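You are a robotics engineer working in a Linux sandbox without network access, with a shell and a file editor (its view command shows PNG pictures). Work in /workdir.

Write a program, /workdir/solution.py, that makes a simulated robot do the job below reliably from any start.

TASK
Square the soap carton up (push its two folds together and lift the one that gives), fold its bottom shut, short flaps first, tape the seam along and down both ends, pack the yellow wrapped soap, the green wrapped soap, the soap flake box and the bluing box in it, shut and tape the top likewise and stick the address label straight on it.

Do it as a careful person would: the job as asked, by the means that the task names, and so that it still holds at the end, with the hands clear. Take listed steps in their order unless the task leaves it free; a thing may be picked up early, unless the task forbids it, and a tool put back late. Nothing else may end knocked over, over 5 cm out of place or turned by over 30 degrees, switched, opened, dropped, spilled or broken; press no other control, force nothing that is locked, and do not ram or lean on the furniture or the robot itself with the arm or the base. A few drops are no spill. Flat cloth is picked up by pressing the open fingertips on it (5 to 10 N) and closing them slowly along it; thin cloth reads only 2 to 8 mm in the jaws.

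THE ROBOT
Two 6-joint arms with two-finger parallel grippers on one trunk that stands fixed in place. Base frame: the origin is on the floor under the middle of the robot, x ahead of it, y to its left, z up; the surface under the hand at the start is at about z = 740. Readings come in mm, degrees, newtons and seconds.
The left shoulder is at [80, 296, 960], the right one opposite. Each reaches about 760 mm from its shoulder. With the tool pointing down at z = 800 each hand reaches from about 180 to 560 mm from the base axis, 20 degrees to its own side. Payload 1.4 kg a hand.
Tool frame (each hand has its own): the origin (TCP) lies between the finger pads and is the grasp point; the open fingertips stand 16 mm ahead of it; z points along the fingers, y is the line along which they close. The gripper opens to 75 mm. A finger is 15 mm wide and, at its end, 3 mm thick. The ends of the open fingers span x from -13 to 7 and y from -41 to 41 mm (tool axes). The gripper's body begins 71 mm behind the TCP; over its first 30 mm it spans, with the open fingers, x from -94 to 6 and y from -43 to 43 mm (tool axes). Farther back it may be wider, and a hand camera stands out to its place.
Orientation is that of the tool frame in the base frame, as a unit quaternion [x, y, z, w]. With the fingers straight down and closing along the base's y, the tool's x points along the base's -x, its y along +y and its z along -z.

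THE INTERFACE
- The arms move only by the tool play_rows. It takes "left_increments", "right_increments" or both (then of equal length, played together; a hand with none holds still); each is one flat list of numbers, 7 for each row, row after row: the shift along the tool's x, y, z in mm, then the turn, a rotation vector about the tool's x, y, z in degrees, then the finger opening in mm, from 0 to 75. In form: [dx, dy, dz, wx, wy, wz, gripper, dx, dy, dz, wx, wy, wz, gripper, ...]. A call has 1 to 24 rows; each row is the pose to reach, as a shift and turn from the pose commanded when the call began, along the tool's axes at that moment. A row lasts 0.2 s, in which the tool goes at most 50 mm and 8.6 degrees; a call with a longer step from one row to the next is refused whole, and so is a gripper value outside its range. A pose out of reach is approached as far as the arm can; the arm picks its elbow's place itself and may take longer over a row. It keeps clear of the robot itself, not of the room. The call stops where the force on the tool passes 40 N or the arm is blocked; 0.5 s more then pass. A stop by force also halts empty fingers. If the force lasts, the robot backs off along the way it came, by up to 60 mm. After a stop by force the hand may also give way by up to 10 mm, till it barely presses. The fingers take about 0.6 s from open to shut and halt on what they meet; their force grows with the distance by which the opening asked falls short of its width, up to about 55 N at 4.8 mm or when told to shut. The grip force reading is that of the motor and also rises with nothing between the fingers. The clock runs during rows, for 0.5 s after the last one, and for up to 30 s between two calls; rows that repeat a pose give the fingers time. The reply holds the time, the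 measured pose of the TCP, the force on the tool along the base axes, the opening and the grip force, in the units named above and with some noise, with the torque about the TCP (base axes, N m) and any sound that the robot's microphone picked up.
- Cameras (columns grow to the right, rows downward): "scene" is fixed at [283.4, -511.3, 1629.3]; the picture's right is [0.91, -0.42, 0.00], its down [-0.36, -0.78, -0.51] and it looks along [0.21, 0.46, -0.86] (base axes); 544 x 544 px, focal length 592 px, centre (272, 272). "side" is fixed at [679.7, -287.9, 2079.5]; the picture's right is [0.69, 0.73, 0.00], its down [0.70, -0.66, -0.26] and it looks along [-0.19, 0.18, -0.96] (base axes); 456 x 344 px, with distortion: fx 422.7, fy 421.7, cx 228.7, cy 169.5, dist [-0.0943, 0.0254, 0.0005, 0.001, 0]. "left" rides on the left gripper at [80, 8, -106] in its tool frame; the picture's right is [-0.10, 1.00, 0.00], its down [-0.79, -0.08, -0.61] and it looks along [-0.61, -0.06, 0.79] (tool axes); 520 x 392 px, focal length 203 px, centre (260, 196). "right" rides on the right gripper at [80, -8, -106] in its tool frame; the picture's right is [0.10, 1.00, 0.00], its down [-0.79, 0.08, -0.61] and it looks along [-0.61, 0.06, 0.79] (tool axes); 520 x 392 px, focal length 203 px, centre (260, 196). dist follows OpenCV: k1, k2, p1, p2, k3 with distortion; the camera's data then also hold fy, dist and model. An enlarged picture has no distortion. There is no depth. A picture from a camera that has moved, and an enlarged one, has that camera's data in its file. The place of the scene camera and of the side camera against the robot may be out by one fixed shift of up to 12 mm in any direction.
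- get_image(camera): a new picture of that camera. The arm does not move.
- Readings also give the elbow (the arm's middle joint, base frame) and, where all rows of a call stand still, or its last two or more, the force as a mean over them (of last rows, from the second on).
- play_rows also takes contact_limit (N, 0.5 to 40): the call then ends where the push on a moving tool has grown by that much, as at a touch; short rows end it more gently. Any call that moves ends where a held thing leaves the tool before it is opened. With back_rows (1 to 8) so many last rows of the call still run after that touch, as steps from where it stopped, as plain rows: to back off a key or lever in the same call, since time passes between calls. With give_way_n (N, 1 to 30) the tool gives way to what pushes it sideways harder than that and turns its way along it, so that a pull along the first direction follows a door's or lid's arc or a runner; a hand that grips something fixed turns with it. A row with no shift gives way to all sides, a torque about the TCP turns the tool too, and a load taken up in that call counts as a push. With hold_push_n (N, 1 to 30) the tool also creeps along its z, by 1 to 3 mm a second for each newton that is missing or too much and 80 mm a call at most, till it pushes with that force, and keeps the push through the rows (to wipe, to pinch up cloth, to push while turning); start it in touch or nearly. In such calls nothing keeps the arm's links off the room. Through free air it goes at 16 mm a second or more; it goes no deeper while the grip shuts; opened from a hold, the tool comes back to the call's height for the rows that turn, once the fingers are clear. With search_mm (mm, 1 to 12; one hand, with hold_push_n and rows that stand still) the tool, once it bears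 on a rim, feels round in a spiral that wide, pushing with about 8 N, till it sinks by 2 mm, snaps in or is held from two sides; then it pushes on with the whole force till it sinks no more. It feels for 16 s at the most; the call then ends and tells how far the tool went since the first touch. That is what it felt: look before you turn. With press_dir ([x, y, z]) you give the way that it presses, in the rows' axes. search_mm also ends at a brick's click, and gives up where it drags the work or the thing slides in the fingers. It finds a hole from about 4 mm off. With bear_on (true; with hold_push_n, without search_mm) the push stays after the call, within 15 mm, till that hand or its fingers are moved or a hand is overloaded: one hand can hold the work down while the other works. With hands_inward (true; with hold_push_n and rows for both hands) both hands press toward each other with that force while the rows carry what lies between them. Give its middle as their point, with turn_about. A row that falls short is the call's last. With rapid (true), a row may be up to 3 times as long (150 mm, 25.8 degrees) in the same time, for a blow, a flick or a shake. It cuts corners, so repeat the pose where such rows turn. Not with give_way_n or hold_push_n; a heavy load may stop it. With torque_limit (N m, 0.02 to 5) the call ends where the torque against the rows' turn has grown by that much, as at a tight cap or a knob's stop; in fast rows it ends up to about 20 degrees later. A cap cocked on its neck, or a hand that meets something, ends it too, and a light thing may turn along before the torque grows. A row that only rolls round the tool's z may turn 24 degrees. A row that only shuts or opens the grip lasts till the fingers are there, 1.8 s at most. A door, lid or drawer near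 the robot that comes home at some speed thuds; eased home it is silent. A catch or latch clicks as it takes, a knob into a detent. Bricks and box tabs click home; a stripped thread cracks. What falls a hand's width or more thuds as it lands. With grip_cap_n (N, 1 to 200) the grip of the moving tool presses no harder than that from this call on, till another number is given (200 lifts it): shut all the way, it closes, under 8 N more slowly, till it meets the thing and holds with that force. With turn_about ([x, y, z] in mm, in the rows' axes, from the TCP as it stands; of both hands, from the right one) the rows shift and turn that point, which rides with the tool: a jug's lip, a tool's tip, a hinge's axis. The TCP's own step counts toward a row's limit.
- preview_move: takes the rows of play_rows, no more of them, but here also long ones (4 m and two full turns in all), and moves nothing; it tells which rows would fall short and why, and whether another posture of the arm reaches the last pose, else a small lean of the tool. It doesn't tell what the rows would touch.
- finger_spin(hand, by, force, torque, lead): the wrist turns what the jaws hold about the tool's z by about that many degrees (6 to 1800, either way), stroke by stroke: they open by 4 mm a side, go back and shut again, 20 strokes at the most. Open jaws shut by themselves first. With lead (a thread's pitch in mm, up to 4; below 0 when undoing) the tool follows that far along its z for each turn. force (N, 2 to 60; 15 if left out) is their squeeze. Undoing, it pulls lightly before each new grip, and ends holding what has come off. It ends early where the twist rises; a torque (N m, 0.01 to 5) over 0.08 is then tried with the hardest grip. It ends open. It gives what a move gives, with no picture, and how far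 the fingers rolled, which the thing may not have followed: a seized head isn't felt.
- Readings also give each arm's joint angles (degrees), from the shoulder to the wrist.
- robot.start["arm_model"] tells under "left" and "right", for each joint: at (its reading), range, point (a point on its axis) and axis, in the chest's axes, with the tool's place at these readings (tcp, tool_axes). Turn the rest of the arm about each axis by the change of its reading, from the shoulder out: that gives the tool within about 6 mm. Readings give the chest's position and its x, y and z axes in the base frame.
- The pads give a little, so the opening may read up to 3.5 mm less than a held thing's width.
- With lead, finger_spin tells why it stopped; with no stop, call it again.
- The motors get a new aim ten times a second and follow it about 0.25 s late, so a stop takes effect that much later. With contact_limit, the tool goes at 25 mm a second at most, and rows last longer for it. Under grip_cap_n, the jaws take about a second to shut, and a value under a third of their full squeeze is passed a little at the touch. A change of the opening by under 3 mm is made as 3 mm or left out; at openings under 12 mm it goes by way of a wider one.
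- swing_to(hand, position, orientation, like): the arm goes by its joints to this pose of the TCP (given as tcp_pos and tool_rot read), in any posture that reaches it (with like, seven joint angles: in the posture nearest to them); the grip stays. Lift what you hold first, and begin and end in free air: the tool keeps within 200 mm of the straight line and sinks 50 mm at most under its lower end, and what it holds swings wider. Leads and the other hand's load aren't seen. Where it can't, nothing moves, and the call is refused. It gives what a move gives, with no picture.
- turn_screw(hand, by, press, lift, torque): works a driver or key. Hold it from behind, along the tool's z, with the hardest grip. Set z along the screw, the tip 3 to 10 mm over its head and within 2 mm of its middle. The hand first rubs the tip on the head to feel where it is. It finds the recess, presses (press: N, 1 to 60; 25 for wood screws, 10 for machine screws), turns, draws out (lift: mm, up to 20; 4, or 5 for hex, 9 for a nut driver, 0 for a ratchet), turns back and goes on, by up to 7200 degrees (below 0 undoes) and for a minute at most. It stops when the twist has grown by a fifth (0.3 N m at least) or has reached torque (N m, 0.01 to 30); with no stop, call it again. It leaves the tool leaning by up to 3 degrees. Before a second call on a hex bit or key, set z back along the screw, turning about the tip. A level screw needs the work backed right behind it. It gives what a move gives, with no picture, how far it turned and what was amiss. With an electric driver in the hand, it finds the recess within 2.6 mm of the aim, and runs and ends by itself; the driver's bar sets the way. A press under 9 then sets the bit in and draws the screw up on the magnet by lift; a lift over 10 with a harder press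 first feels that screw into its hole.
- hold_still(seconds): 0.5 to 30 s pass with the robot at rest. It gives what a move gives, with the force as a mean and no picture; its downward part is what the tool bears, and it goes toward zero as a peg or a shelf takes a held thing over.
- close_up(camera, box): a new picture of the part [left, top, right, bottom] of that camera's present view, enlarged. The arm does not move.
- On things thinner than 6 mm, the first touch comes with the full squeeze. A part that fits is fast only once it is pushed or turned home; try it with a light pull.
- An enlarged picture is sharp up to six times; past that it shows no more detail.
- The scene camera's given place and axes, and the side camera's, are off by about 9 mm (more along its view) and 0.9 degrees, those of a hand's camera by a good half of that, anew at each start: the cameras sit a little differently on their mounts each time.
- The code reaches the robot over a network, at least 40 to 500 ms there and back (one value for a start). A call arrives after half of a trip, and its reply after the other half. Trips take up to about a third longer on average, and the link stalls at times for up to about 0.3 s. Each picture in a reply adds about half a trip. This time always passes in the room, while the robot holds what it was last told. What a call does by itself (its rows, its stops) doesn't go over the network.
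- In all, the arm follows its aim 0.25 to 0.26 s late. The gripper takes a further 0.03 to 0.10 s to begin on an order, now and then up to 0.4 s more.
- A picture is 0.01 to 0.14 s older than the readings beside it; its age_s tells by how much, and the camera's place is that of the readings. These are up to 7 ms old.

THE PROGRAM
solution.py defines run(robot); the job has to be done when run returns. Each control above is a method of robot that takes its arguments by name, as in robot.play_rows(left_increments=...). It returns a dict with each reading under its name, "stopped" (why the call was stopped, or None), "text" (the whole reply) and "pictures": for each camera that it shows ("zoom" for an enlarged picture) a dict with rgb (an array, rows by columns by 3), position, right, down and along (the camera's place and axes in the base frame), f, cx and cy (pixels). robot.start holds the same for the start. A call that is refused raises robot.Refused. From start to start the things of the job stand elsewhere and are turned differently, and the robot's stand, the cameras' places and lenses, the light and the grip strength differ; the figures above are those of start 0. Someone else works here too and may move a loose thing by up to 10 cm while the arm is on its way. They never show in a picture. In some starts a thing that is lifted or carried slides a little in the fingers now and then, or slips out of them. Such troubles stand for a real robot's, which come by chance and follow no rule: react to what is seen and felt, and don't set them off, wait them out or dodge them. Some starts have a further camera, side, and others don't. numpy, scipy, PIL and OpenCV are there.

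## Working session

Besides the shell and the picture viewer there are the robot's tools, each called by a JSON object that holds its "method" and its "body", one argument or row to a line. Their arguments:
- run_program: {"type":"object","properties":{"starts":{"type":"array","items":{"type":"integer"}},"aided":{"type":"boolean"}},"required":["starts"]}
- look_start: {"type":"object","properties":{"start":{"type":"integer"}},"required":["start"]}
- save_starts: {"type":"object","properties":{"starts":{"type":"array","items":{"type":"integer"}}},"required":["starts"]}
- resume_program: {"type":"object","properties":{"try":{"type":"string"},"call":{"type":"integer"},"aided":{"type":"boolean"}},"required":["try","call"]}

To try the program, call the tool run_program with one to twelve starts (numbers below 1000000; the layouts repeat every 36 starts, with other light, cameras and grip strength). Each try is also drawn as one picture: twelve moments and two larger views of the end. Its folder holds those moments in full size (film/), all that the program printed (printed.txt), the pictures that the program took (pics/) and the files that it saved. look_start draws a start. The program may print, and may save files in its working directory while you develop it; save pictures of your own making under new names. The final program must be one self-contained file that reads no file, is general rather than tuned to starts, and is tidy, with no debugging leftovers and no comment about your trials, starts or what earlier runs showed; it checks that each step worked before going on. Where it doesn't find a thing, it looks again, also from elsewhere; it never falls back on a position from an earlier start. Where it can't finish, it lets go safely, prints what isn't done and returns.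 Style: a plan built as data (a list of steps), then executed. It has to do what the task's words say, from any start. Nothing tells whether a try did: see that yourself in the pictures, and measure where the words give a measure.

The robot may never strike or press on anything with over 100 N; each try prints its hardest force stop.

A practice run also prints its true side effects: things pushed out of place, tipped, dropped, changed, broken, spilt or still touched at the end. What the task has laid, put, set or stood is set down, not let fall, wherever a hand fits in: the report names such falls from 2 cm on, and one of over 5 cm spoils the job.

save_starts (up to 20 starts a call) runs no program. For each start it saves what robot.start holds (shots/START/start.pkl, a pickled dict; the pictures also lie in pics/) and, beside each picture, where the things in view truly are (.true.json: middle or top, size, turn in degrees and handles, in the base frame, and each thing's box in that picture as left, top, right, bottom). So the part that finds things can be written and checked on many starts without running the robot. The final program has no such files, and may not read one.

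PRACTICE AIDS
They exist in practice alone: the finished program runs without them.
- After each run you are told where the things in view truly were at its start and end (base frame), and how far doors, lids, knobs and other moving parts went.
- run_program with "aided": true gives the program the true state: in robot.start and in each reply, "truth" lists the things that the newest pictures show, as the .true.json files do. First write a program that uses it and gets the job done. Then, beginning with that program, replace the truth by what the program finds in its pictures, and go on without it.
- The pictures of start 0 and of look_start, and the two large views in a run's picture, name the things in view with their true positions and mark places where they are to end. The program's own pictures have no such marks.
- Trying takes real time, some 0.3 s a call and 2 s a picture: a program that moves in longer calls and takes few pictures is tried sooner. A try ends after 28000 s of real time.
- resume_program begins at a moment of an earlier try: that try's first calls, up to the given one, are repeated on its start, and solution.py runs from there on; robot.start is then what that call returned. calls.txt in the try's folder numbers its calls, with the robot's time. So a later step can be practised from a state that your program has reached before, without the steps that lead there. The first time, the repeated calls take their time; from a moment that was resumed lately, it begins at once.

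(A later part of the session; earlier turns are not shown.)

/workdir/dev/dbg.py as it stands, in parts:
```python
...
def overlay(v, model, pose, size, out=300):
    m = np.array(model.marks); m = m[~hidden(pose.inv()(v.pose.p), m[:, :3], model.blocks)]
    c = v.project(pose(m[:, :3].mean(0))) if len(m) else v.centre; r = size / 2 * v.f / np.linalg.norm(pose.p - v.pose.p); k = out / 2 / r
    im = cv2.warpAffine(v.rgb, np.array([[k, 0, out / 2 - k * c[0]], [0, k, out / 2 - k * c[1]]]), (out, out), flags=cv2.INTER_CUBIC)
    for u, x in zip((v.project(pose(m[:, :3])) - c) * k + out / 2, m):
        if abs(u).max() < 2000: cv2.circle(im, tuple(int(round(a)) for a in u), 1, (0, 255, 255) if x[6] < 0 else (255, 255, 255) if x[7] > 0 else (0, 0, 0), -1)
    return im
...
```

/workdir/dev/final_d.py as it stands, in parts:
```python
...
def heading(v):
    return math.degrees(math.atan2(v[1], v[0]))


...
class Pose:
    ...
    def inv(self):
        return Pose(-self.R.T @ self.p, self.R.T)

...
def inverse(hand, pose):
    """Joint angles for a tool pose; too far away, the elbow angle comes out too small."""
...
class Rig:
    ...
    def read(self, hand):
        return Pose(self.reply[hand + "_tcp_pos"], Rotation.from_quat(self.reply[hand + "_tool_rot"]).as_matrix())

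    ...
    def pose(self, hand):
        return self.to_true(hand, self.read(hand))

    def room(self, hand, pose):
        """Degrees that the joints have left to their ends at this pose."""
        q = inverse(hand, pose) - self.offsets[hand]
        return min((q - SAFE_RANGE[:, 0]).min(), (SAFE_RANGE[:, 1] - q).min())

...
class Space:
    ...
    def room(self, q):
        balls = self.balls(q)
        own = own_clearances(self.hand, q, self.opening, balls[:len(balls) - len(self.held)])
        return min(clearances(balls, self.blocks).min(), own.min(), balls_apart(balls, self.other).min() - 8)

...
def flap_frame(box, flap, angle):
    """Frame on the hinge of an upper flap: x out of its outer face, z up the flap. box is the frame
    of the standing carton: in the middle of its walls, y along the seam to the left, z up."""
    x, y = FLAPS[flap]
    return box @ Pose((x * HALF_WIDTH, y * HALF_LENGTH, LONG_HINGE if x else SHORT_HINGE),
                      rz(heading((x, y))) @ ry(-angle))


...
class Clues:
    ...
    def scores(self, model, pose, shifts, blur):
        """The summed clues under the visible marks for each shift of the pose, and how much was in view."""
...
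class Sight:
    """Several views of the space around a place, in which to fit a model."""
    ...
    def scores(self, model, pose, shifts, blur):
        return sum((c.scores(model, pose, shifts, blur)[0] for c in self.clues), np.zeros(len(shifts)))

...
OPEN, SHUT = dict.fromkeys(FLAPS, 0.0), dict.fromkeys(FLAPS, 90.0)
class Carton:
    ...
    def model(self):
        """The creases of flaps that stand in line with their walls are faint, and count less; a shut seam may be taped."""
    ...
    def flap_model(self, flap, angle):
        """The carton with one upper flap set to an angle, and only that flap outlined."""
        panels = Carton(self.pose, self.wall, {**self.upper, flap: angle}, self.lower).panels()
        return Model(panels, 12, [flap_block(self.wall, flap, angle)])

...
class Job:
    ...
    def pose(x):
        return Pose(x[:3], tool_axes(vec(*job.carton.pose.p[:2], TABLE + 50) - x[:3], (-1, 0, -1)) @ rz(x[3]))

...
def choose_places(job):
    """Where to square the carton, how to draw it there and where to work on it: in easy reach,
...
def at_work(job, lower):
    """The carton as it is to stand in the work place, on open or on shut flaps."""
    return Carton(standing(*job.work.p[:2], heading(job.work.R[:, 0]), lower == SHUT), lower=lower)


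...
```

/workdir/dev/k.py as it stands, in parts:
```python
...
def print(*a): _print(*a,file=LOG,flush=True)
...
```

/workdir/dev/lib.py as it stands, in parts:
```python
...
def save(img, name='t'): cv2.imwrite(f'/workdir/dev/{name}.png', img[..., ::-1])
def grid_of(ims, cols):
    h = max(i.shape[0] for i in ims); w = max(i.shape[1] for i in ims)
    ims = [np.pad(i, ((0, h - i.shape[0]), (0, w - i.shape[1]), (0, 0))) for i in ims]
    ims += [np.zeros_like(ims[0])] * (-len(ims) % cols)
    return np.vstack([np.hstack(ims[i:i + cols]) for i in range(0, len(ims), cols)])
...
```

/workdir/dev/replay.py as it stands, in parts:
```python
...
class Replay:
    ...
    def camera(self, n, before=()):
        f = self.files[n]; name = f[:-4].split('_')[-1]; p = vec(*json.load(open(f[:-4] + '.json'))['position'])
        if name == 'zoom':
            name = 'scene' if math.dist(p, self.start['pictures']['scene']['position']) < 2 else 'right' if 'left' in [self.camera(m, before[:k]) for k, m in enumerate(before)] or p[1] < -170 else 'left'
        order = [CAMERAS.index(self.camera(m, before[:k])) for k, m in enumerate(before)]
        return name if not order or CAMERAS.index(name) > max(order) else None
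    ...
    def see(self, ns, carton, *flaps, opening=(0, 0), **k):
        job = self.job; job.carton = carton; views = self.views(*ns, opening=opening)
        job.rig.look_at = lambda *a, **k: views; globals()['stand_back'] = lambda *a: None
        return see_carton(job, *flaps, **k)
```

View /workdir/dev/t.png

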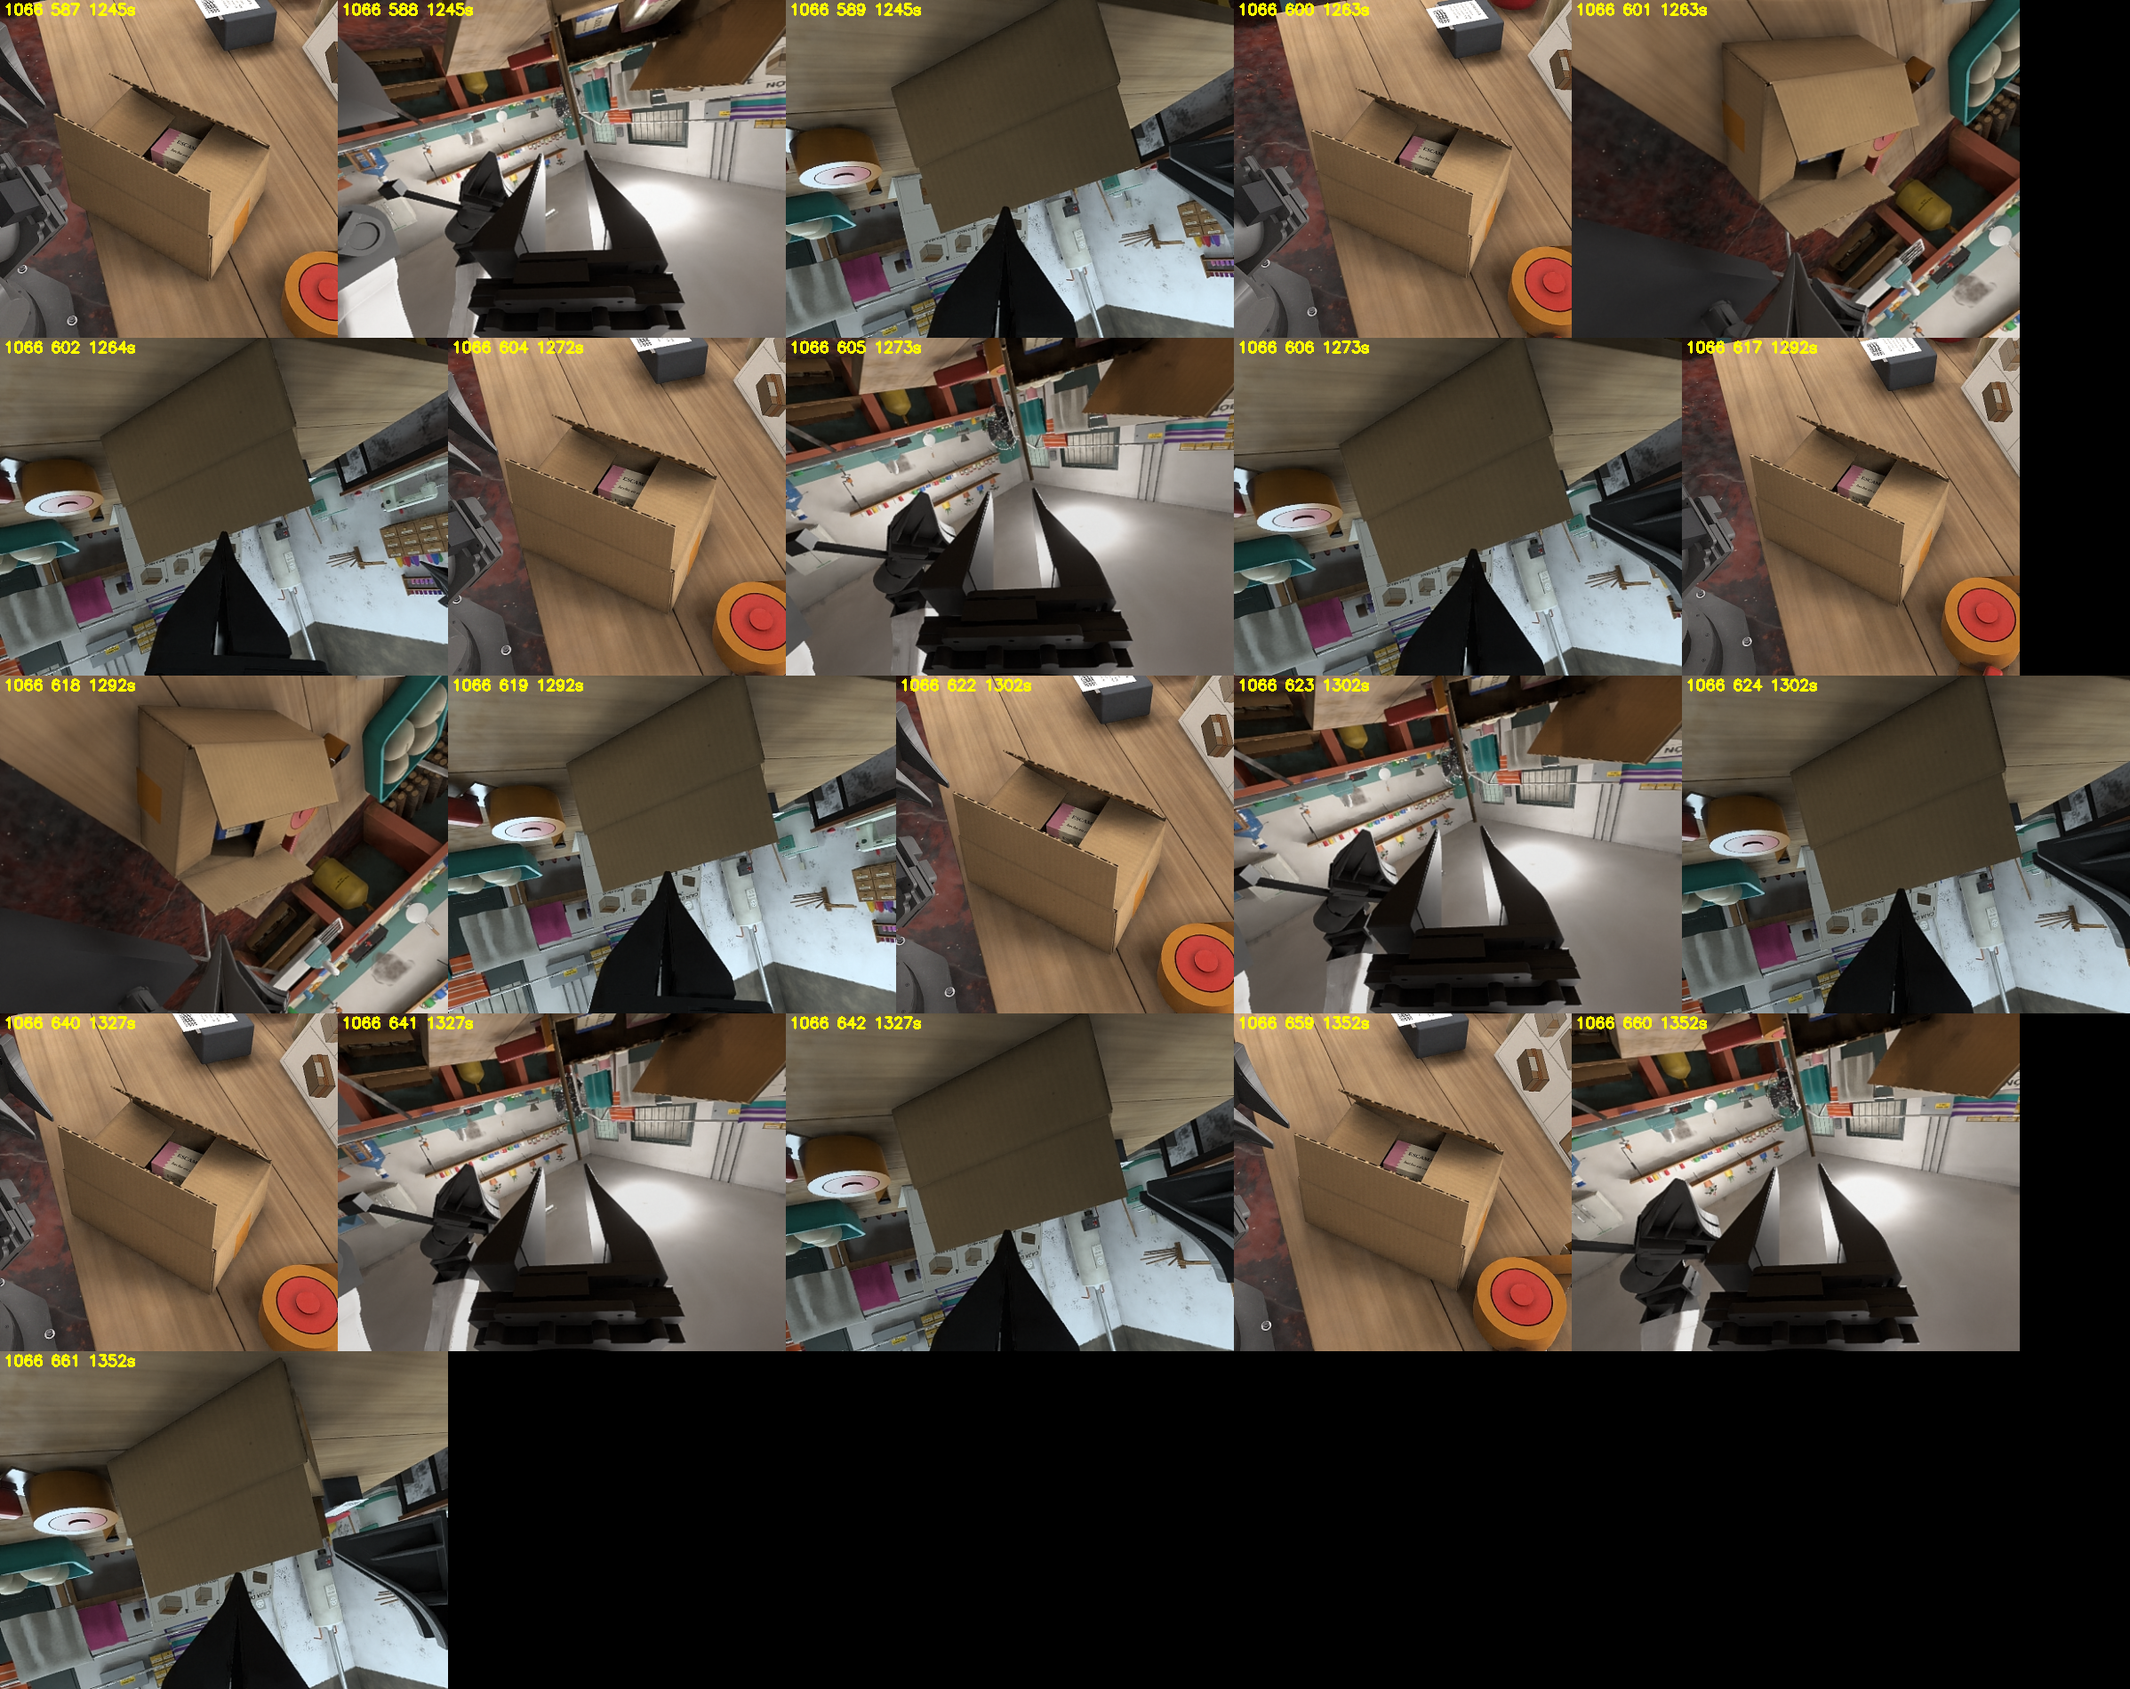

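```bash
cd /workdir; export OMP_NUM_THREADS=1 OPENBLAS_NUM_THREADS=1; cat src/d_rig.py; cat src/f_carton.py; grep -n "def dev_carton" -A16 dev/dbg.py; grep -n "def keep" -A16 dev/dbg.py
```

```text
# ---------------------------------------------------------------- moving

class Trouble(Exception):
    """A step did not work out."""


def in_steps(start, goals, step, spin):
    """Rows of poses, by hand, through the goals, no more than step mm and spin degrees apart."""
    rows = []
    for goal in goals:
        far, turned = np.max([start[h].gap(goal[h]) for h in goal], axis=0)
        count = max(1, int(np.ceil(max(far / step, turned / spin) - 1e-6)))
        rows += [{h: start[h].towards(goal[h], (i + 1) / count) for h in goal} for i in range(count)]
        start = goal
    return rows


class Rig:
    """The robot in true coordinates: corrects readings and commands by the calibration."""

    def __init__(self, robot):
        self.robot, self.reply = robot, robot.start
        self.offsets = {h: np.zeros(6) for h in HANDS}
        self.told = {h: self.read(h) for h in HANDS}
        self.aim = {h: self.pose(h) for h in HANDS}
        self.lead = {h: np.zeros(6) for h in HANDS}
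        self.led = {h: inverse(h, self.aim[h]) for h in HANDS}
        self.grip = {h: float(np.clip(round(self.opening(h)), 0, 75)) for h in HANDS}
        self.nominal_mounts = {h: Pose((80, -8 * SIDE[h], -106), tool_axes(
            (-0.6097, 0.0597 * SIDE[h], 0.7902), (0.0974 * SIDE[h], 0.9953, 0))) for h in HANDS}
        self.mounts = dict(self.nominal_mounts)
        self.scene = View(robot.start["pictures"]["scene"], "scene")
        self.casts = dict.fromkeys(CAMERAS, np.zeros(3))
        self.held, self.unsure, self.heard = dict.fromkeys(HANDS, NOTHING), set(), []

    def read(self, hand):
        return Pose(self.reply[hand + "_tcp_pos"], Rotation.from_quat(self.reply[hand + "_tool_rot"]).as_matrix())

    def opening(self, hand):
        return self.reply[hand + "_opening"]

    def to_true(self, hand, pose):
        q = inverse(hand, pose)
        return forward(hand, q + sag(q) + self.offsets[hand])

    def pose(self, hand):
        return self.to_true(hand, self.read(hand))

    def room(self, hand, pose):
        """Degrees that the joints have left to their ends at this pose."""
        q = inverse(hand, pose) - self.offsets[hand]
        return min((q - SAFE_RANGE[:, 0]).min(), (SAFE_RANGE[:, 1] - q).min())

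    def adopt(self, calibration):
        self.offsets, self.mounts = calibration["offsets"], calibration["mounts"]
        self.scene.pose = nudged(self.scene.told, calibration["scene"])
        self.aim = {h: forward(h, self.led[h] + self.offsets[h]) for h in HANDS}

    def balls(self, hand):
        """Balls that cover the whole arm as it stands, with what it holds."""
        pose = self.pose(hand)
        q = inverse(hand, pose)
        return np.vstack([hand_balls(hand, pose, round(self.opening(hand)), q),
                          placed(arm_frames(hand, q)[0], UPPER_BALLS), placed(pose, self.held[hand])])

    def look(self, camera, box=None):
        if box is None:
            picture = self.robot.get_image(camera=camera)["pictures"][camera]
        else:
            picture = self.robot.close_up(camera=camera, box=[int(v) for v in box])["pictures"]["zoom"]
        view = View(picture, camera, self.scene.pose)
        if camera in HANDS:
            tool = view.told @ self.nominal_mounts[camera].inv()
            view.joints = inverse(camera, tool)
            view.pose = self.to_true(camera, tool) @ self.mounts[camera]
        view.cast = self.casts[camera]
        view.mask_out(np.vstack([self.balls(h) for h in HANDS]))
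        return view

    def look_at(self, place, size, cameras=CAMERAS):
        """Views of the space this wide around a place, from those of the cameras that have it before them."""
        views = []
        for camera in cameras:
            if camera in HANDS:
                pose, f, frame = self.pose(camera) @ self.mounts[camera], 203, vec(520, 392)
            else:
                pose, f, frame = self.scene.pose, self.scene.f, 2 * self.scene.centre
            local = pose.inv()(place)
            depth = max(local[2], 1)
            middle, half = frame / 2 + f * local[:2] / depth, frame / frame[1] * f * size / 2 / depth
            if local[2] > 40 and (np.abs(middle - frame / 2) < frame / 2 + 0.4 * half).all():
                low = np.clip(middle - half, 0, frame - 2 * half)
                views.append(self.look(camera, (*low, *low + 2 * half) if half[1] < 0.4 * frame[1] else None))
        return views

    def command(self, hand, pose):
        """The pose to ask for, with the joints led on by as much as their friction holds them back."""
        q = inverse(hand, pose) - self.offsets[hand]
        self.lead[hand] = np.clip(self.lead[hand] + 2.5 * (q - self.led[hand]), -FRICTION, FRICTION)
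        self.led[hand] = q
        return forward(hand, np.clip(q - sag(q) + self.lead[hand], SAFE_RANGE[:, 0], SAFE_RANGE[:, 1]))

    def follow(self, paths, grips=None, step=35.0, spin=7.0, rest=0, may_stop=False, **options):
        """Leads one or both hands through lists of poses in step; tells whether they went the whole way."""
        grips = {h: float((grips or {}).get(h, self.grip[h])) for h in paths}
        goals = [{h: path[min(k, len(path) - 1)] for h, path in paths.items()}
                 for k in range(max(len(path) for path in paths.values()))]
        goals = in_steps(self.aim, goals, step, spin)
        rows = in_steps(self.told, [{h: self.command(h, goal[h]) for h in paths} for goal in goals], 49.5, 8.5)
        rows += [rows[-1]] * rest
        self.grip.update(grips)
        for first in range(0, len(rows), 24):
            chunk, increments = rows[first:first + 24], {}
            for h in paths:
                shifts = [self.told[h].inv() @ row[h] for row in chunk]
                increments[h + "_increments"] = [float(v) for s in shifts for v in (*s.p, *turn_of(s.R), grips[h])]
            self.reply = self.robot.play_rows(**increments, **options)
            self.heard += re.findall(r"\w+", " ".join(re.findall(r"heard: (.*)", self.reply["text"])))
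            short = re.search(r"(\w+) hand out of reach.*?row (\d+)", self.reply["text"])
            stopped = self.reply["stopped"] or short and short[0]
            if stopped: log('STOP', [l for l in self.reply["text"].split(chr(10)) if not l.startswith(('left_', 'right_', 'chest', 'time')) and 'allow a turn' not in l])  # DEV
            for h in paths:
                self.told[h], self.aim[h] = chunk[int(short[2]) - 1 if short else -1][h], goals[-1][h]
                dev_lag(self, h)  # DEV
                if stopped:
                    self.aim[h] = self.to_true(h, self.told[h])
            for h in HANDS:
                if self.reply["stopped"] or short and short[1] == h:
                    self.told[h], self.aim[h] = self.read(h), self.pose(h)
                    self.unsure.add(h)
            if stopped and may_stop:
                return False
            if stopped:
                raise Trouble(f"stopped: {stopped}")
        return True

    def both(self, pairs, **options):
        """Leads both hands through a list of poses by hand."""
        self.follow({h: [pair[h] for pair in pairs] for h in HANDS}, **options)

    def wait(self, seconds):
        self.reply = self.robot.hold_still(seconds=seconds)

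    def resync(self, hand):
        """In free air: sets the commanded pose anew, which a call that ended early leaves in doubt."""
        self.aim[hand] = self.pose(hand)
        self.told[hand] = told = self.command(hand, self.aim[hand])
        self.reply = self.robot.swing_to(hand=hand, position=told.p.tolist(), like=self.reply[hand + "_joint angles"],
                                         orientation=Rotation.from_matrix(told.R).as_quat().tolist())
        self.unsure.discard(hand)

    def go(self, hand, *poses, grip=None, **options):
        self.follow({hand: poses}, None if grip is None else {hand: grip}, **options)

    def work_fingers(self, poses, grip, rest=3, **options):
        """Opens or shuts hands at these poses. A stop halts the fingers and lets both arms go slack, so they are told again."""
        aims, grips = {**self.aim, **poses}, {**self.grip, **dict.fromkeys(poses, grip)}
        if not self.follow({h: [poses[h]] for h in poses}, grips, rest=rest, may_stop=True, **options):
            self.follow({h: [aims[h]] for h in HANDS}, grips, step=12, rest=rest, may_stop=True)

    def set_grip(self, hand, grip, rest=3, **options):
        self.work_fingers({hand: self.aim[hand]}, grip, rest, **options)

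    def settle(self, hand, goal, within=1.5, tries=3):
        """Moves the command on until the hand itself stands at the goal."""
        for _ in range(tries):
            at = self.pose(hand)
            far, turned = at.gap(goal)
            aim = self.aim[hand]
            if max(far, turned) < within or aim.gap(at)[0] > 30:
                break
            self.go(hand, Pose(aim.p + 0.9 * (goal.p - at.p), turn(0.9 * turn_of(goal.R @ at.R.T)) @ aim.R), rest=1)

# ---------------------------------------------------------------- the carton

BOARD, FLAP = 3.5, 86.0
HALF_LENGTH, HALF_WIDTH, SHORT_HINGE, LONG_HINGE = 121.75, 86.75, 47.0, 50.5
FLAPS = {"left": (0, 1), "right": (0, -1), "far": (1, 0), "near": (-1, 0)}
LONG_FLAPS = ("far", "near")


def flap_frame(box, flap, angle):
    """Frame on the hinge of an upper flap: x out of its outer face, z up the flap. box is the frame
    of the standing carton: in the middle of its walls, y along the seam to the left, z up."""
    x, y = FLAPS[flap]
    return box @ Pose((x * HALF_WIDTH, y * HALF_LENGTH, LONG_HINGE if x else SHORT_HINGE),
                      rz(heading((x, y))) @ ry(-angle))


def carton_blocks(box, angles, solid=True):
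    """The standing carton as blocks: its walls down to the table, and the upper flaps at these angles."""
    depth = box.p[2] - TABLE
    blocks = [Block(flap_frame(box, f, a) @ Pose((0, 0, FLAP / 2)), (BOARD, 233 if FLAPS[f][0] else 163, FLAP))
              for f, a in angles.items()]
    if solid:
        return blocks + [Block(box @ Pose((0, 0, (SHORT_HINGE - depth) / 2)), (177, 247, SHORT_HINGE + depth))]
    return blocks + [Block(flap_frame(box, f, 0) @ Pose((0, 0, -(depth + 50) / 2)),
                           (BOARD, 247 if FLAPS[f][0] else 177, depth + 50)) for f in FLAPS]


def fingertip(axes, normal, opening=0.0, side=0):
    """The point of a fingertip, in the tool frame, that meets a face with this outward normal."""
    return vec(0.5, side * (opening / 2 + 1), 13.5) - vec(6.5, 1.5, 2.5) * np.tanh(3 * axes.T @ normal)


def touching(axes, point, normal, gap=0.0, opening=0.0, side=0):
    return Pose(point + gap * normal - axes @ fingertip(axes, normal, opening, side), axes)


def on_flap(box, flap, angle, radius, along, axes, gap=0.0, opening=0.0, side=0):
    """The hand with a fingertip on the outer face of a flap; along counts toward the box's x or y."""
    frame = flap_frame(box, flap, angle)
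    point = frame((BOARD / 2, 0, radius)) + along * box.R[:, 1 if FLAPS[flap][0] else 0]
    return touching(axes, point, frame.R[:, 0], gap, opening, side)


def flap_push(box, flap, angle, radius):
    """The force that a flap takes, this far from its hinge, on its way to being shut."""
    moment = (290 if FLAPS[flap][0] else 205) * min(1.0, 0.1 + angle / 60)
    return -moment / radius * flap_frame(box, flap, angle).R[:, 0]


def blend(x, at, knots):
    """Numbers between rows of x, which hold at the knots."""
    return np.array([np.interp(at, knots, column) for column in np.reshape(x, (len(knots), -1)).T])
93:def dev_carton(job, views, seen, match, flaps):
94-    name = keep(job, 'carton', views, seen.model(), seen.pose, 480, before=job.carton, seen=seen, flaps=flaps)
95-    K, text = carton_truth(); yaw = heading(seen.pose.R[:, 1]) - 90
96-    err = 'err %s %.1f' % (seen.pose.p - K.p, wrap(yaw - heading(K.R[:, 1]) + 90)) if K else ''
97-    log('  %s m=%.2f' % (name, match), ''.join(v.camera[0] for v in views), seen.pose.p, '%.1f' % yaw, 'moved %.0f %.1f' % job.carton.pose.gap(seen.pose), 'wall %.0f' % seen.wall if seen.lies() else '', {f: int(seen.upper[f]) for f in flaps} or '', err, text)
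98-def dev_thing(job, views, model, guess, pose, match):
99-    size = 2.2 * np.linalg.norm(model.marks[:, :3], axis=1).max() + 40
100-    name = keep(job, 'thing', views, model, pose, size, guess=guess, marks=model.marks, blocks=model.blocks, spacing=model.spacing, carton=job.carton); D = fresh(); err = ''
101-    if size > 350: P, names, yaw0 = pose @ Pose(-ROLL) @ Pose((-141.5, 50.5, 0)), ('red tape gun',), 0
102-    elif size > 220: P, names, yaw0 = pose, ('address label',), 90
103-    else: P, names, yaw0 = pose, GOOD_NAMES, 0
104-    t = nearest(D, names, P.p)
105-    if t: err = '%s err %s %.1f tilt %s' % (t['name'], P.p - t['centre'], wrap(heading(P.R[:, 0]) - t['yaw'] - yaw0, 180), t.get('tilt'))
106-    log('  %s m=%.2f' % (name, match), ''.join(v.camera[0] for v in views), pose.p, 'moved %.0f %.1f' % guess.gap(pose), err)
107-def dev_shot(job, size=520):
108-    if DEV.notes and job.carton: job.rig.look_at(job.carton.pose.p, size, ('scene',)); return True
109-def dev_note(job, tag):
72:def keep(job, kind, views, model, pose, size, **more):
73-    DEV.n += 1; name = 'v%04d_%s' % (job.rig.reply['time_s'], kind)
74-    if views:
75-        cv2.imwrite(name + '.png', np.hstack([overlay(v, model, pose, size) for v in views[:3]])[..., ::-1])
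76-        pdump(name + '.pkl', dict(views=[plain(v) for v in views], pose=pose, truth=fresh(), obstacles=job.obstacles('carton')[len(job.clutter):], **more))
77-    return name
78-def nearest(D, names, p):
79-    c = [t for t in D.values() if t['name'] in names]
80-    return min(c, key=lambda t: np.linalg.norm(t['centre'] - p)) if c else None
81-GOOD_NAMES = ('wrapped soap', 'soap flake box', 'bluing box')
82-def dev_survey(job, views):
83-    D = fresh(999); pairs = []
84-    for p, names in [(g.pose.p, GOOD_NAMES) for g in job.goods.values()] + [(job.feeder.p, ('address label',)), (job.gun((-141.5, 50.5, 0)), ('red tape gun',)), (job.carton.front().p, ('soap carton',))]:
85-        t = nearest(D, names, p)
86-        if t and np.linalg.norm((t['centre'] - p)[:2]) < 25: pairs.append((t['centre'][:2], p[:2]))
87-    log('  table', job.table.near, job.table.left, 'carton', job.carton.front().p, '%.1f' % heading(job.carton.front().R[:, 0]), 'gun', job.gun.p, '%.0f' % heading(job.gun.R[:, 0]), 'label', job.feeder.p, {k[:5]: g.pose.p[:2].round().tolist() for k, g in job.goods.items()})
88-    if len(pairs) > 2:
```

```bash
cd /workdir; cat src/h_see.py; cat dev/r11.py
```

```text
# ---------------------------------------------------------------- fitting models to pictures

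# Ranges of log(red / green), log(blue / green) and the brightest channel; yellow may be paler where it is less red.
COLOURS = {"yellow": ((-0.08, 0.31), (-3, -0.25), (80, 256)), "orange": ((0.33, 0.75), (-3, -0.52), (45, 256)),
           "green": ((-0.8, -0.14), (-1.2, -0.2), (40, 256)), "blue": ((-1.5, -0.08), (0.24, 2), (45, 256)),
           "pink": ((0.13, 0.52), (-0.03, 0.3), (95, 256)), "red": ((0.55, 2), (-0.5, 0.1), (75, 256)),
           "wood": ((0.1, 0.42), (-0.62, -0.17), (45, 256)), "white": ((-0.13, 0.1), (-0.1, 0.16), (125, 256)),
           "dark": ((-0.35, 0.15), (-0.15, 0.4), (0, 105))}
WOOD = vec(0.21, 0, -0.33)
DIRECTIONS = 12


def chroma(rgb):
    logs = np.log(rgb.astype(np.float32) + 8)
    return logs - logs[..., 1:2]


def coloured(rgb, cast, colour):
    tint = chroma(rgb) - cast
    values = (tint[..., 0], tint[..., 2] + 1.5 * (colour == "yellow") * tint[..., 0], rgb.max(-1))
    return np.all([(v > low) & (v < high) for v, (low, high) in zip(values, COLOURS[colour])], 0).astype(np.float32)


def hidden(eye, points, blocks):
    """Which points lie behind one of the blocks."""
    places, axes, sizes = (np.array(v) for v in zip(*[(b.pose.p, b.pose.R, b.size) for b in blocks]))
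    start, ray = (points - places[:, None]) @ axes, (eye - points) @ axes + 1e-9
    half = np.sign(ray) * (sizes[:, None] / 2 - 0.7)
    enter, leave = ((-half - start) / ray).max(2), ((half - start) / ray).min(2)
    return ((leave > np.maximum(enter, 0)) & (enter < 1)).any(0)


def mosaic(views, colour, grid, screens=(), other=False):
    """For each point of a level grid, the share of the views of it that show this (or an other) colour there."""
    seen = [v.sees(grid) for v in views]
    if screens:
        seen = [s & ~hidden(v.pose.p, grid.reshape(-1, 3), screens).reshape(s.shape) for v, s in zip(views, seen)]
    shown = [s * np.abs(other - v.sample(coloured(v.rgb, v.cast, colour), grid)) for v, s in zip(views, seen)]
    return (np.sum(shown, 0) / (np.sum(seen, 0) + 0.3)).astype(np.float32)


class Model:
    """What a thing looks like, in its own frame: blocks, points on edges and spots of colour."""

    def __init__(self, blocks, spacing, outlined=None):
        self.blocks, self.spacing, self.marks = blocks, spacing, np.zeros((0, 8))
        for block in blocks if outlined is None else outlined:
            corners = block.corners()
            for i in range(8):
                for j in {i | 1, i | 2, i | 4} - {i}:
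                    self.add_line(corners[i], corners[j])

    def add(self, marks):
        """Each mark is a place, the run of its edge, the number of its colour (-1 on an edge) and a weight."""
        self.marks = np.vstack([self.marks, marks])

    def add_line(self, a, b):
        count = int(round(np.linalg.norm(b - a) / self.spacing))
        if count:
            run = unit(b - a)
            self.add([(*p, *run, -1, 1) for p in a + (b - a) * (np.arange(count)[:, None] + 0.5) / count])

    def add_circle(self, centre, radius):
        self.add([(*(centre + radius * vec(cos(a), sin(a), 0)), -sin(a), cos(a), 0, -1, 1)
                  for a in np.arange(0, 360, math.degrees(self.spacing / radius))])

    def add_spots(self, colour, weight, xs, ys, zs):
        self.add([(x, y, z, 1, 0, 0, list(COLOURS).index(colour), weight) for x in xs for y in ys for z in zs])


class Clues:
    """Edges by direction, and colours, in the part of a view that shows the space around a place."""

    def __init__(self, view, place, radius, screens):
        self.view, self.screens, self.maps = view, list(screens), {}
        self.scale = view.f / max(math.dist(place, view.pose.p), 100)
        pixels = view.project(Block(Pose(place), [2 * radius] * 3).corners())
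        size = np.array(view.rgb.shape[1::-1])
        self.low = np.clip(pixels.min(0), 0, size - 8).astype(int)
        high = np.clip(pixels.max(0) if pixels.min() > -9999 else size, self.low + 8, size).astype(int)
        part = np.s_[self.low[1]:high[1], self.low[0]:high[0]]
        self.rgb, self.free = view.rgb[part], view.free[part].astype(np.float32)
        smooth = cv2.GaussianBlur(np.log(self.rgb.astype(np.float32) + 15), (0, 0), max(0.6, 0.9 * self.scale))
        channels = smooth @ np.float32([[0.33, 1.5, -0.7], [0.34, -1.5, -0.7], [0.33, 0, 1.4]]) * max(1, 1.4 * self.scale)
        gx, gy = (cv2.Sobel(channels, cv2.CV_32F, *d, scale=1 / 8) for d in ((1, 0), (0, 1)))
        xx, xy, yy = (gx * gx).sum(2), (gx * gy).sum(2), (gy * gy).sum(2)
        across = [np.sqrt(np.abs(xx * sin(a) ** 2 - 2 * xy * sin(a) * cos(a) + yy * cos(a) ** 2))
                  for a in np.arange(DIRECTIONS) * 180 / DIRECTIONS]
        excess = [np.maximum(g - 2 * across[k - DIRECTIONS // 2], 0) for k, g in enumerate(across)]
        self.edges = [np.sqrt(np.minimum(e / 0.12, 2)) * e / (e + 0.008) * self.free for e in excess]

    def blurred(self, image, mm):
        sigma = max(mm * self.scale, 0.5)
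        return cv2.GaussianBlur(image, (0, 0), sigma) if sigma < 3 else cv2.stackBlur(image, (int(2.4 * sigma) * 2 + 1,) * 2)

    def map(self, channel, blur):
        if (channel, blur) not in self.maps:
            if channel < DIRECTIONS:
                edges = self.edges[channel]
                image = (self.blurred(edges, blur) - self.blurred(edges, 4 * blur + 4)) * (1 + blur / 2)
            else:
                image = self.blurred(coloured(self.rgb, self.view.cast, list(COLOURS)[channel - DIRECTIONS]), blur)
            self.maps[channel, blur] = image * self.free
        return self.maps[channel, blur]

    def scores(self, model, pose, shifts, blur):
        """The summed clues under the visible marks for each shift of the pose, and how much was in view."""
        marks = model.marks[~hidden(pose.inv()(self.view.pose.p), model.marks[:, :3], model.blocks)]
        points = pose(marks[:, :3])
        if self.screens:
            shown = ~hidden(self.view.pose.p, points, self.screens)
            marks, points = marks[shown], points[shown]
        if not len(marks):
            return np.zeros(len(shifts)), 0.0
        run = self.view.project(points + marks[:, 3:6] @ pose.R.T) - self.view.project(points)
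        direction = np.round(np.arctan2(run[:, 1], run[:, 0]) / np.pi * DIRECTIONS) % DIRECTIONS
        channels = np.where(marks[:, 6] < 0, direction, DIRECTIONS + marks[:, 6]).astype(int)
        weights = marks[:, 7] * np.where(marks[:, 6] < 0, np.minimum(1, np.linalg.norm(run, axis=1) / self.scale), 1)
        weights *= min(1.0, self.scale) ** 0.5
        pixels = (self.view.project(points[:, None] + shifts) - self.low).astype(np.float32).clip(-1e4, 1e4)
        total = np.zeros(len(shifts))
        for channel in set(channels):
            part = pixels[channels == channel]
            total += weights[channels == channel] @ cv2.remap(self.map(channel, blur), part, None, cv2.INTER_LINEAR)
        return total, np.maximum(weights, 0) @ self.view.sees(points[None])[0]


class Sight:
    """Several views of the space around a place, in which to fit a model."""

    def __init__(self, views, place, radius, screens=()):
        around = place + level_grid(*[np.linspace(-0.6, 0.6, 7) * radius] * 2, 0)
        worth = [v.sees(around).mean() * (v.f / math.dist(place, v.pose.p)) ** 0.5 for v in views]
        self.clues = [Clues(views[i], place, radius, screens) for i in np.argsort(worth)[-5:] if worth[i] > 0]

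    def scores(self, model, pose, shifts, blur):
        return sum((c.scores(model, pose, shifts, blur)[0] for c in self.clues), np.zeros(len(shifts)))

    def match(self, model, pose, blur=1.2):
        """How well the model fits at this pose: from about 0 by chance to about 1."""
        parts = [c.scores(model, pose, np.zeros((1, 3)), blur) for c in self.clues]
        return sum(p[0][0] for p in parts) / (sum(p[1] for p in parts) + 0.12 * len(model.marks))

    def best_near(self, model, pose, reach, swing, step, count=1):
        """The best distinct poses on a grid of level shifts and turns about the upright."""
        radius = np.linalg.norm((model.marks[:, :3] @ pose.R.T)[:, :2], axis=1).mean()
        offsets = step * np.arange(-int(reach / step), int(reach / step) + 1.0)
        shifts = level_grid(offsets, offsets, 0).reshape(-1, 3)
        yaws = np.linspace(-swing, swing, 2 * math.ceil(math.radians(swing) * radius / step) + 1)
        scores = np.array([self.scores(model, Pose(pose.p, rz(a) @ pose.R), shifts, max(1.2, 0.7 * step)) for a in yaws])
        found = []
        for _ in range(count):
            i, j = np.unravel_index(scores.argmax(), scores.shape)
            found.append(Pose(pose.p + shifts[j], rz(yaws[i]) @ pose.R))
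            scores[np.ix_(np.abs(yaws - yaws[i]) < math.degrees(2.5 * step / radius),
                          np.linalg.norm(shifts - shifts[j], axis=1) < 2.5 * step)] = -np.inf
        return found

    def fit(self, model, guess, reach, swing):
        """The pose within reach (mm) and swing (degrees) of a guess at which the model fits best."""
        radius = np.linalg.norm((model.marks[:, :3] @ guess.R.T)[:, :2], axis=1).mean()
        poses = self.best_near(model, guess, reach, swing, 8, 3) if reach > 8 else [guess]
        poses = [self.best_near(model, p, 9, math.degrees(6 / radius), 3)[0] for p in poses]
        pose = max(poses, key=lambda p: self.scores(model, p, np.zeros((1, 3)), 2.1)[0])
        return self.best_near(model, pose, 3, math.degrees(2.4 / radius), 0.75)[0]
exec(open('/workdir/dev/replay.py').read())
R = Replay('087_start1052'); job = R.job; choose_places(job)
c = at_work(job, OPEN); c.upper = dict(SHUT); job.goods = {}
print(R.see((230, 231, 232), c, reach=32, swing=10, opening=(0, 52)), job.carton.pose.p)
print(tape_shows(job, R.views(233, 234, 235, opening=(0, 52))))
print(tape_shows(job, R.views(306, 307, 308, opening=(0, 52))))
```

```bash
cd /workdir; export OMP_NUM_THREADS=1 OPENBLAS_NUM_THREADS=1; cat > dev/r12.py <<'E'
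exec(open('/workdir/dev/replay.py').read())
R = Replay('088_start1066'); job = R.job; choose_places(job); job.goods = {}
print('offsets', job.rig.offsets)
c = at_work(job, SHUT); c.upper = dict(left=104., right=90., far=42., near=0.)
ims = []
for ns, op, fl in (((583,584,585),(0,0),()), ((587,588,589),(32,0),('near',)), ((600,601,602),(0,0),()), ((604,605,606),(32,0),('near',)), ((617,618,619),(0,0),()), ((622,623,624),(32,0),('near',))):
    off = R.see(ns, c, *fl, reach=32 if not fl else 16, swing=8 if not fl else 5, opening=op); c = job.carton
    print(ns, round(off,1), c.pose.p.round(1), round(heading(c.pose.R[:,1])-90,1), c.upper)
    if fl:
        views = R.views(*ns, opening=op); hand = job.rig.pose('left')
        F = flap_frame(c.pose, 'near', c.upper['near'])
        print('   corner in tool', hand.inv()(F((0,0,86)) + 116.5*c.pose.R[:,1]).round(1), 'grip pt', hand.inv()(F((0,0,62)) + 116.5*c.pose.R[:,1]).round(1), 'q', inverse('left', hand).round(), 'room', job.rig.room('left', hand))
        s = Sight(views, c.pose.p, 266, [])
        for a in np.arange(-12, 13, 1.): 
            print('     ', a, [round(float(k.scores(c.flap_model('near', a), c.pose, np.zeros((1,3)), 1.2)[0][0]),1) for k in s.clues], [k.view.camera[0] for k in s.clues]) if ns[0]==587 else 0
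        ims += [overlay(v, c.model(), c.pose, 400) for v in views]
save(grid_of(ims, 3))
E
python3 dev/r12.py; grep -n "def overlay" -A14 dev/dbg.py
```

```text
calibrated {'left': 1353, 'right': 1343, 'scene': 114} 0.19371578091461217
places [ 398. -102.  740.] 8.0 route 2 work [ 440. -175.  740.] cost 5.4 2.5
offsets {'left': array([-1.1, -0.4, -0. ,  1.7,  2.3,  0.7]), 'right': array([ 1.1, -0.9,  0.4, -2.8, -1.3,  1.3])}
(583, 584, 585) 48.7 [ 429.8 -210.8  792.2] 39.6 {'left': 104.0, 'right': 90.0, 'far': 42.0, 'near': 0.0}
(587, 588, 589) 4.0 [ 428.2 -210.   792.2] 40.6 {'left': 104.0, 'right': 90.0, 'far': 42.0, 'near': np.float64(-2.0)}
   corner in tool [ 2.8  3.4 32.2] grip pt [25.9  0.8 38.2] q [ 75.  19. 126. -39. 117.  -1.] room 41.86960358622363
      -12.0 [-1.5, -8.6, 0.8] ['l', 'r', 's']
      -11.0 [-1.6, -7.3, 0.9] ['l', 'r', 's']
      -10.0 [-1.3, -5.0, 0.3] ['l', 'r', 's']
      -9.0 [-0.6, -1.8, 0.0] ['l', 'r', 's']
      -8.0 [-0.5, 2.3, -0.7] ['l', 'r', 's']
      -7.0 [-0.8, 6.9, -0.3] ['l', 'r', 's']
      -6.0 [-1.9, 11.4, 4.2] ['l', 'r', 's']
      -5.0 [-3.3, 15.5, 15.6] ['l', 'r', 's']
      -4.0 [-1.9, 18.9, 23.3] ['l', 'r', 's']
      -3.0 [-0.6, 22.0, 28.7] ['l', 'r', 's']
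      -2.0 [-2.1, 24.5, 35.4] ['l', 'r', 's']
      -1.0 [-3.7, 26.6, 30.3] ['l', 'r', 's']
      0.0 [-2.9, 28.4, 19.8] ['l', 'r', 's']
      1.0 [-2.5, 30.2, 14.3] ['l', 'r', 's']
      2.0 [-2.1, 32.0, 7.2] ['l', 'r', 's']
      3.0 [-0.4, 33.3, 0.8] ['l', 'r', 's']
      4.0 [2.6, 34.8, -2.0] ['l', 'r', 's']
      5.0 [3.2, 36.2, -2.8] ['l', 'r', 's']
      6.0 [3.6, 36.7, -3.1] ['l', 'r', 's']
      7.0 [5.7, 36.7, -2.9] ['l', 'r', 's']
      8.0 [4.4, 36.0, -1.5] ['l', 'r', 's']
      9.0 [6.0, 35.5, 0.7] ['l', 'r', 's']
      10.0 [5.8, 33.8, 2.5] ['l', 'r', 's']
      11.0 [2.3, 31.7, 3.1] ['l', 'r', 's']
      12.0 [-0.4, 29.5, 2.3] ['l', 'r', 's']
(600, 601, 602) 39.0 [ 449.2 -226.   792.2] 45.6 {'left': 104.0, 'right': 90.0, 'far': 42.0, 'near': np.float64(-2.0)}
(604, 605, 606) 3.9 [ 447.  -226.8  792.2] 46.2 {'left': 104.0, 'right': 90.0, 'far': 42.0, 'near': np.float64(-2.0)}
   corner in tool [ 7.8  3.3 26.7] grip pt [31.4  0.8 30.4] q [ 76.  29. 117. -45. 122.  -2.] room 38.938963398288934
(617, 618, 619) 21.5 [ 456.5 -221.8  792.2] 41.9 {'left': 104.0, 'right': 90.0, 'far': 42.0, 'near': np.float64(-2.0)}
(622, 623, 624) 6.3 [ 455.  -221.   792.2] 43.8 {'left': 104.0, 'right': 90.0, 'far': 42.0, 'near': np.float64(-3.0)}
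   corner in tool [ 4.7  0.2 26.8] grip pt [28.3 -1.6 30.5] q [ 73.  27. 122. -49. 116.  -3.] room 35.32278015671103
65:def overlay(v, model, pose, size, out=300):
66-    m = np.array(model.marks); m = m[~hidden(pose.inv()(v.pose.p), m[:, :3], model.blocks)]
67-    c = v.project(pose(m[:, :3].mean(0))) if len(m) else v.centre; r = size / 2 * v.f / np.linalg.norm(pose.p - v.pose.p); k = out / 2 / r
68-    im = cv2.warpAffine(v.rgb, np.array([[k, 0, out / 2 - k * c[0]], [0, k, out / 2 - k * c[1]]]), (out, out), flags=cv2.INTER_CUBIC)
69-    for u, x in zip((v.project(pose(m[:, :3])) - c) * k + out / 2, m):
70-        if abs(u).max() < 2000: cv2.circle(im, tuple(int(round(a)) for a in u), 1, (0, 255, 255) if x[6] < 0 else (255, 255, 255) if x[7] > 0 else (0, 0, 0), -1)
71-    return im
72-def keep(job, kind, views, model, pose, size, **more):
73-    DEV.n += 1; name = 'v%04d_%s' % (job.rig.reply['time_s'], kind)
74-    if views:
75-        cv2.imwrite(name + '.png', np.hstack([overlay(v, model, pose, size) for v in views[:3]])[..., ::-1])
76-        pdump(name + '.pkl', dict(views=[plain(v) for v in views], pose=pose, truth=fresh(), obstacles=job.obstacles('carton')[len(job.clutter):], **more))
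77-    return name
78-def nearest(D, names, p):
79-    c = [t for t in D.values() if t['name'] in names]
```

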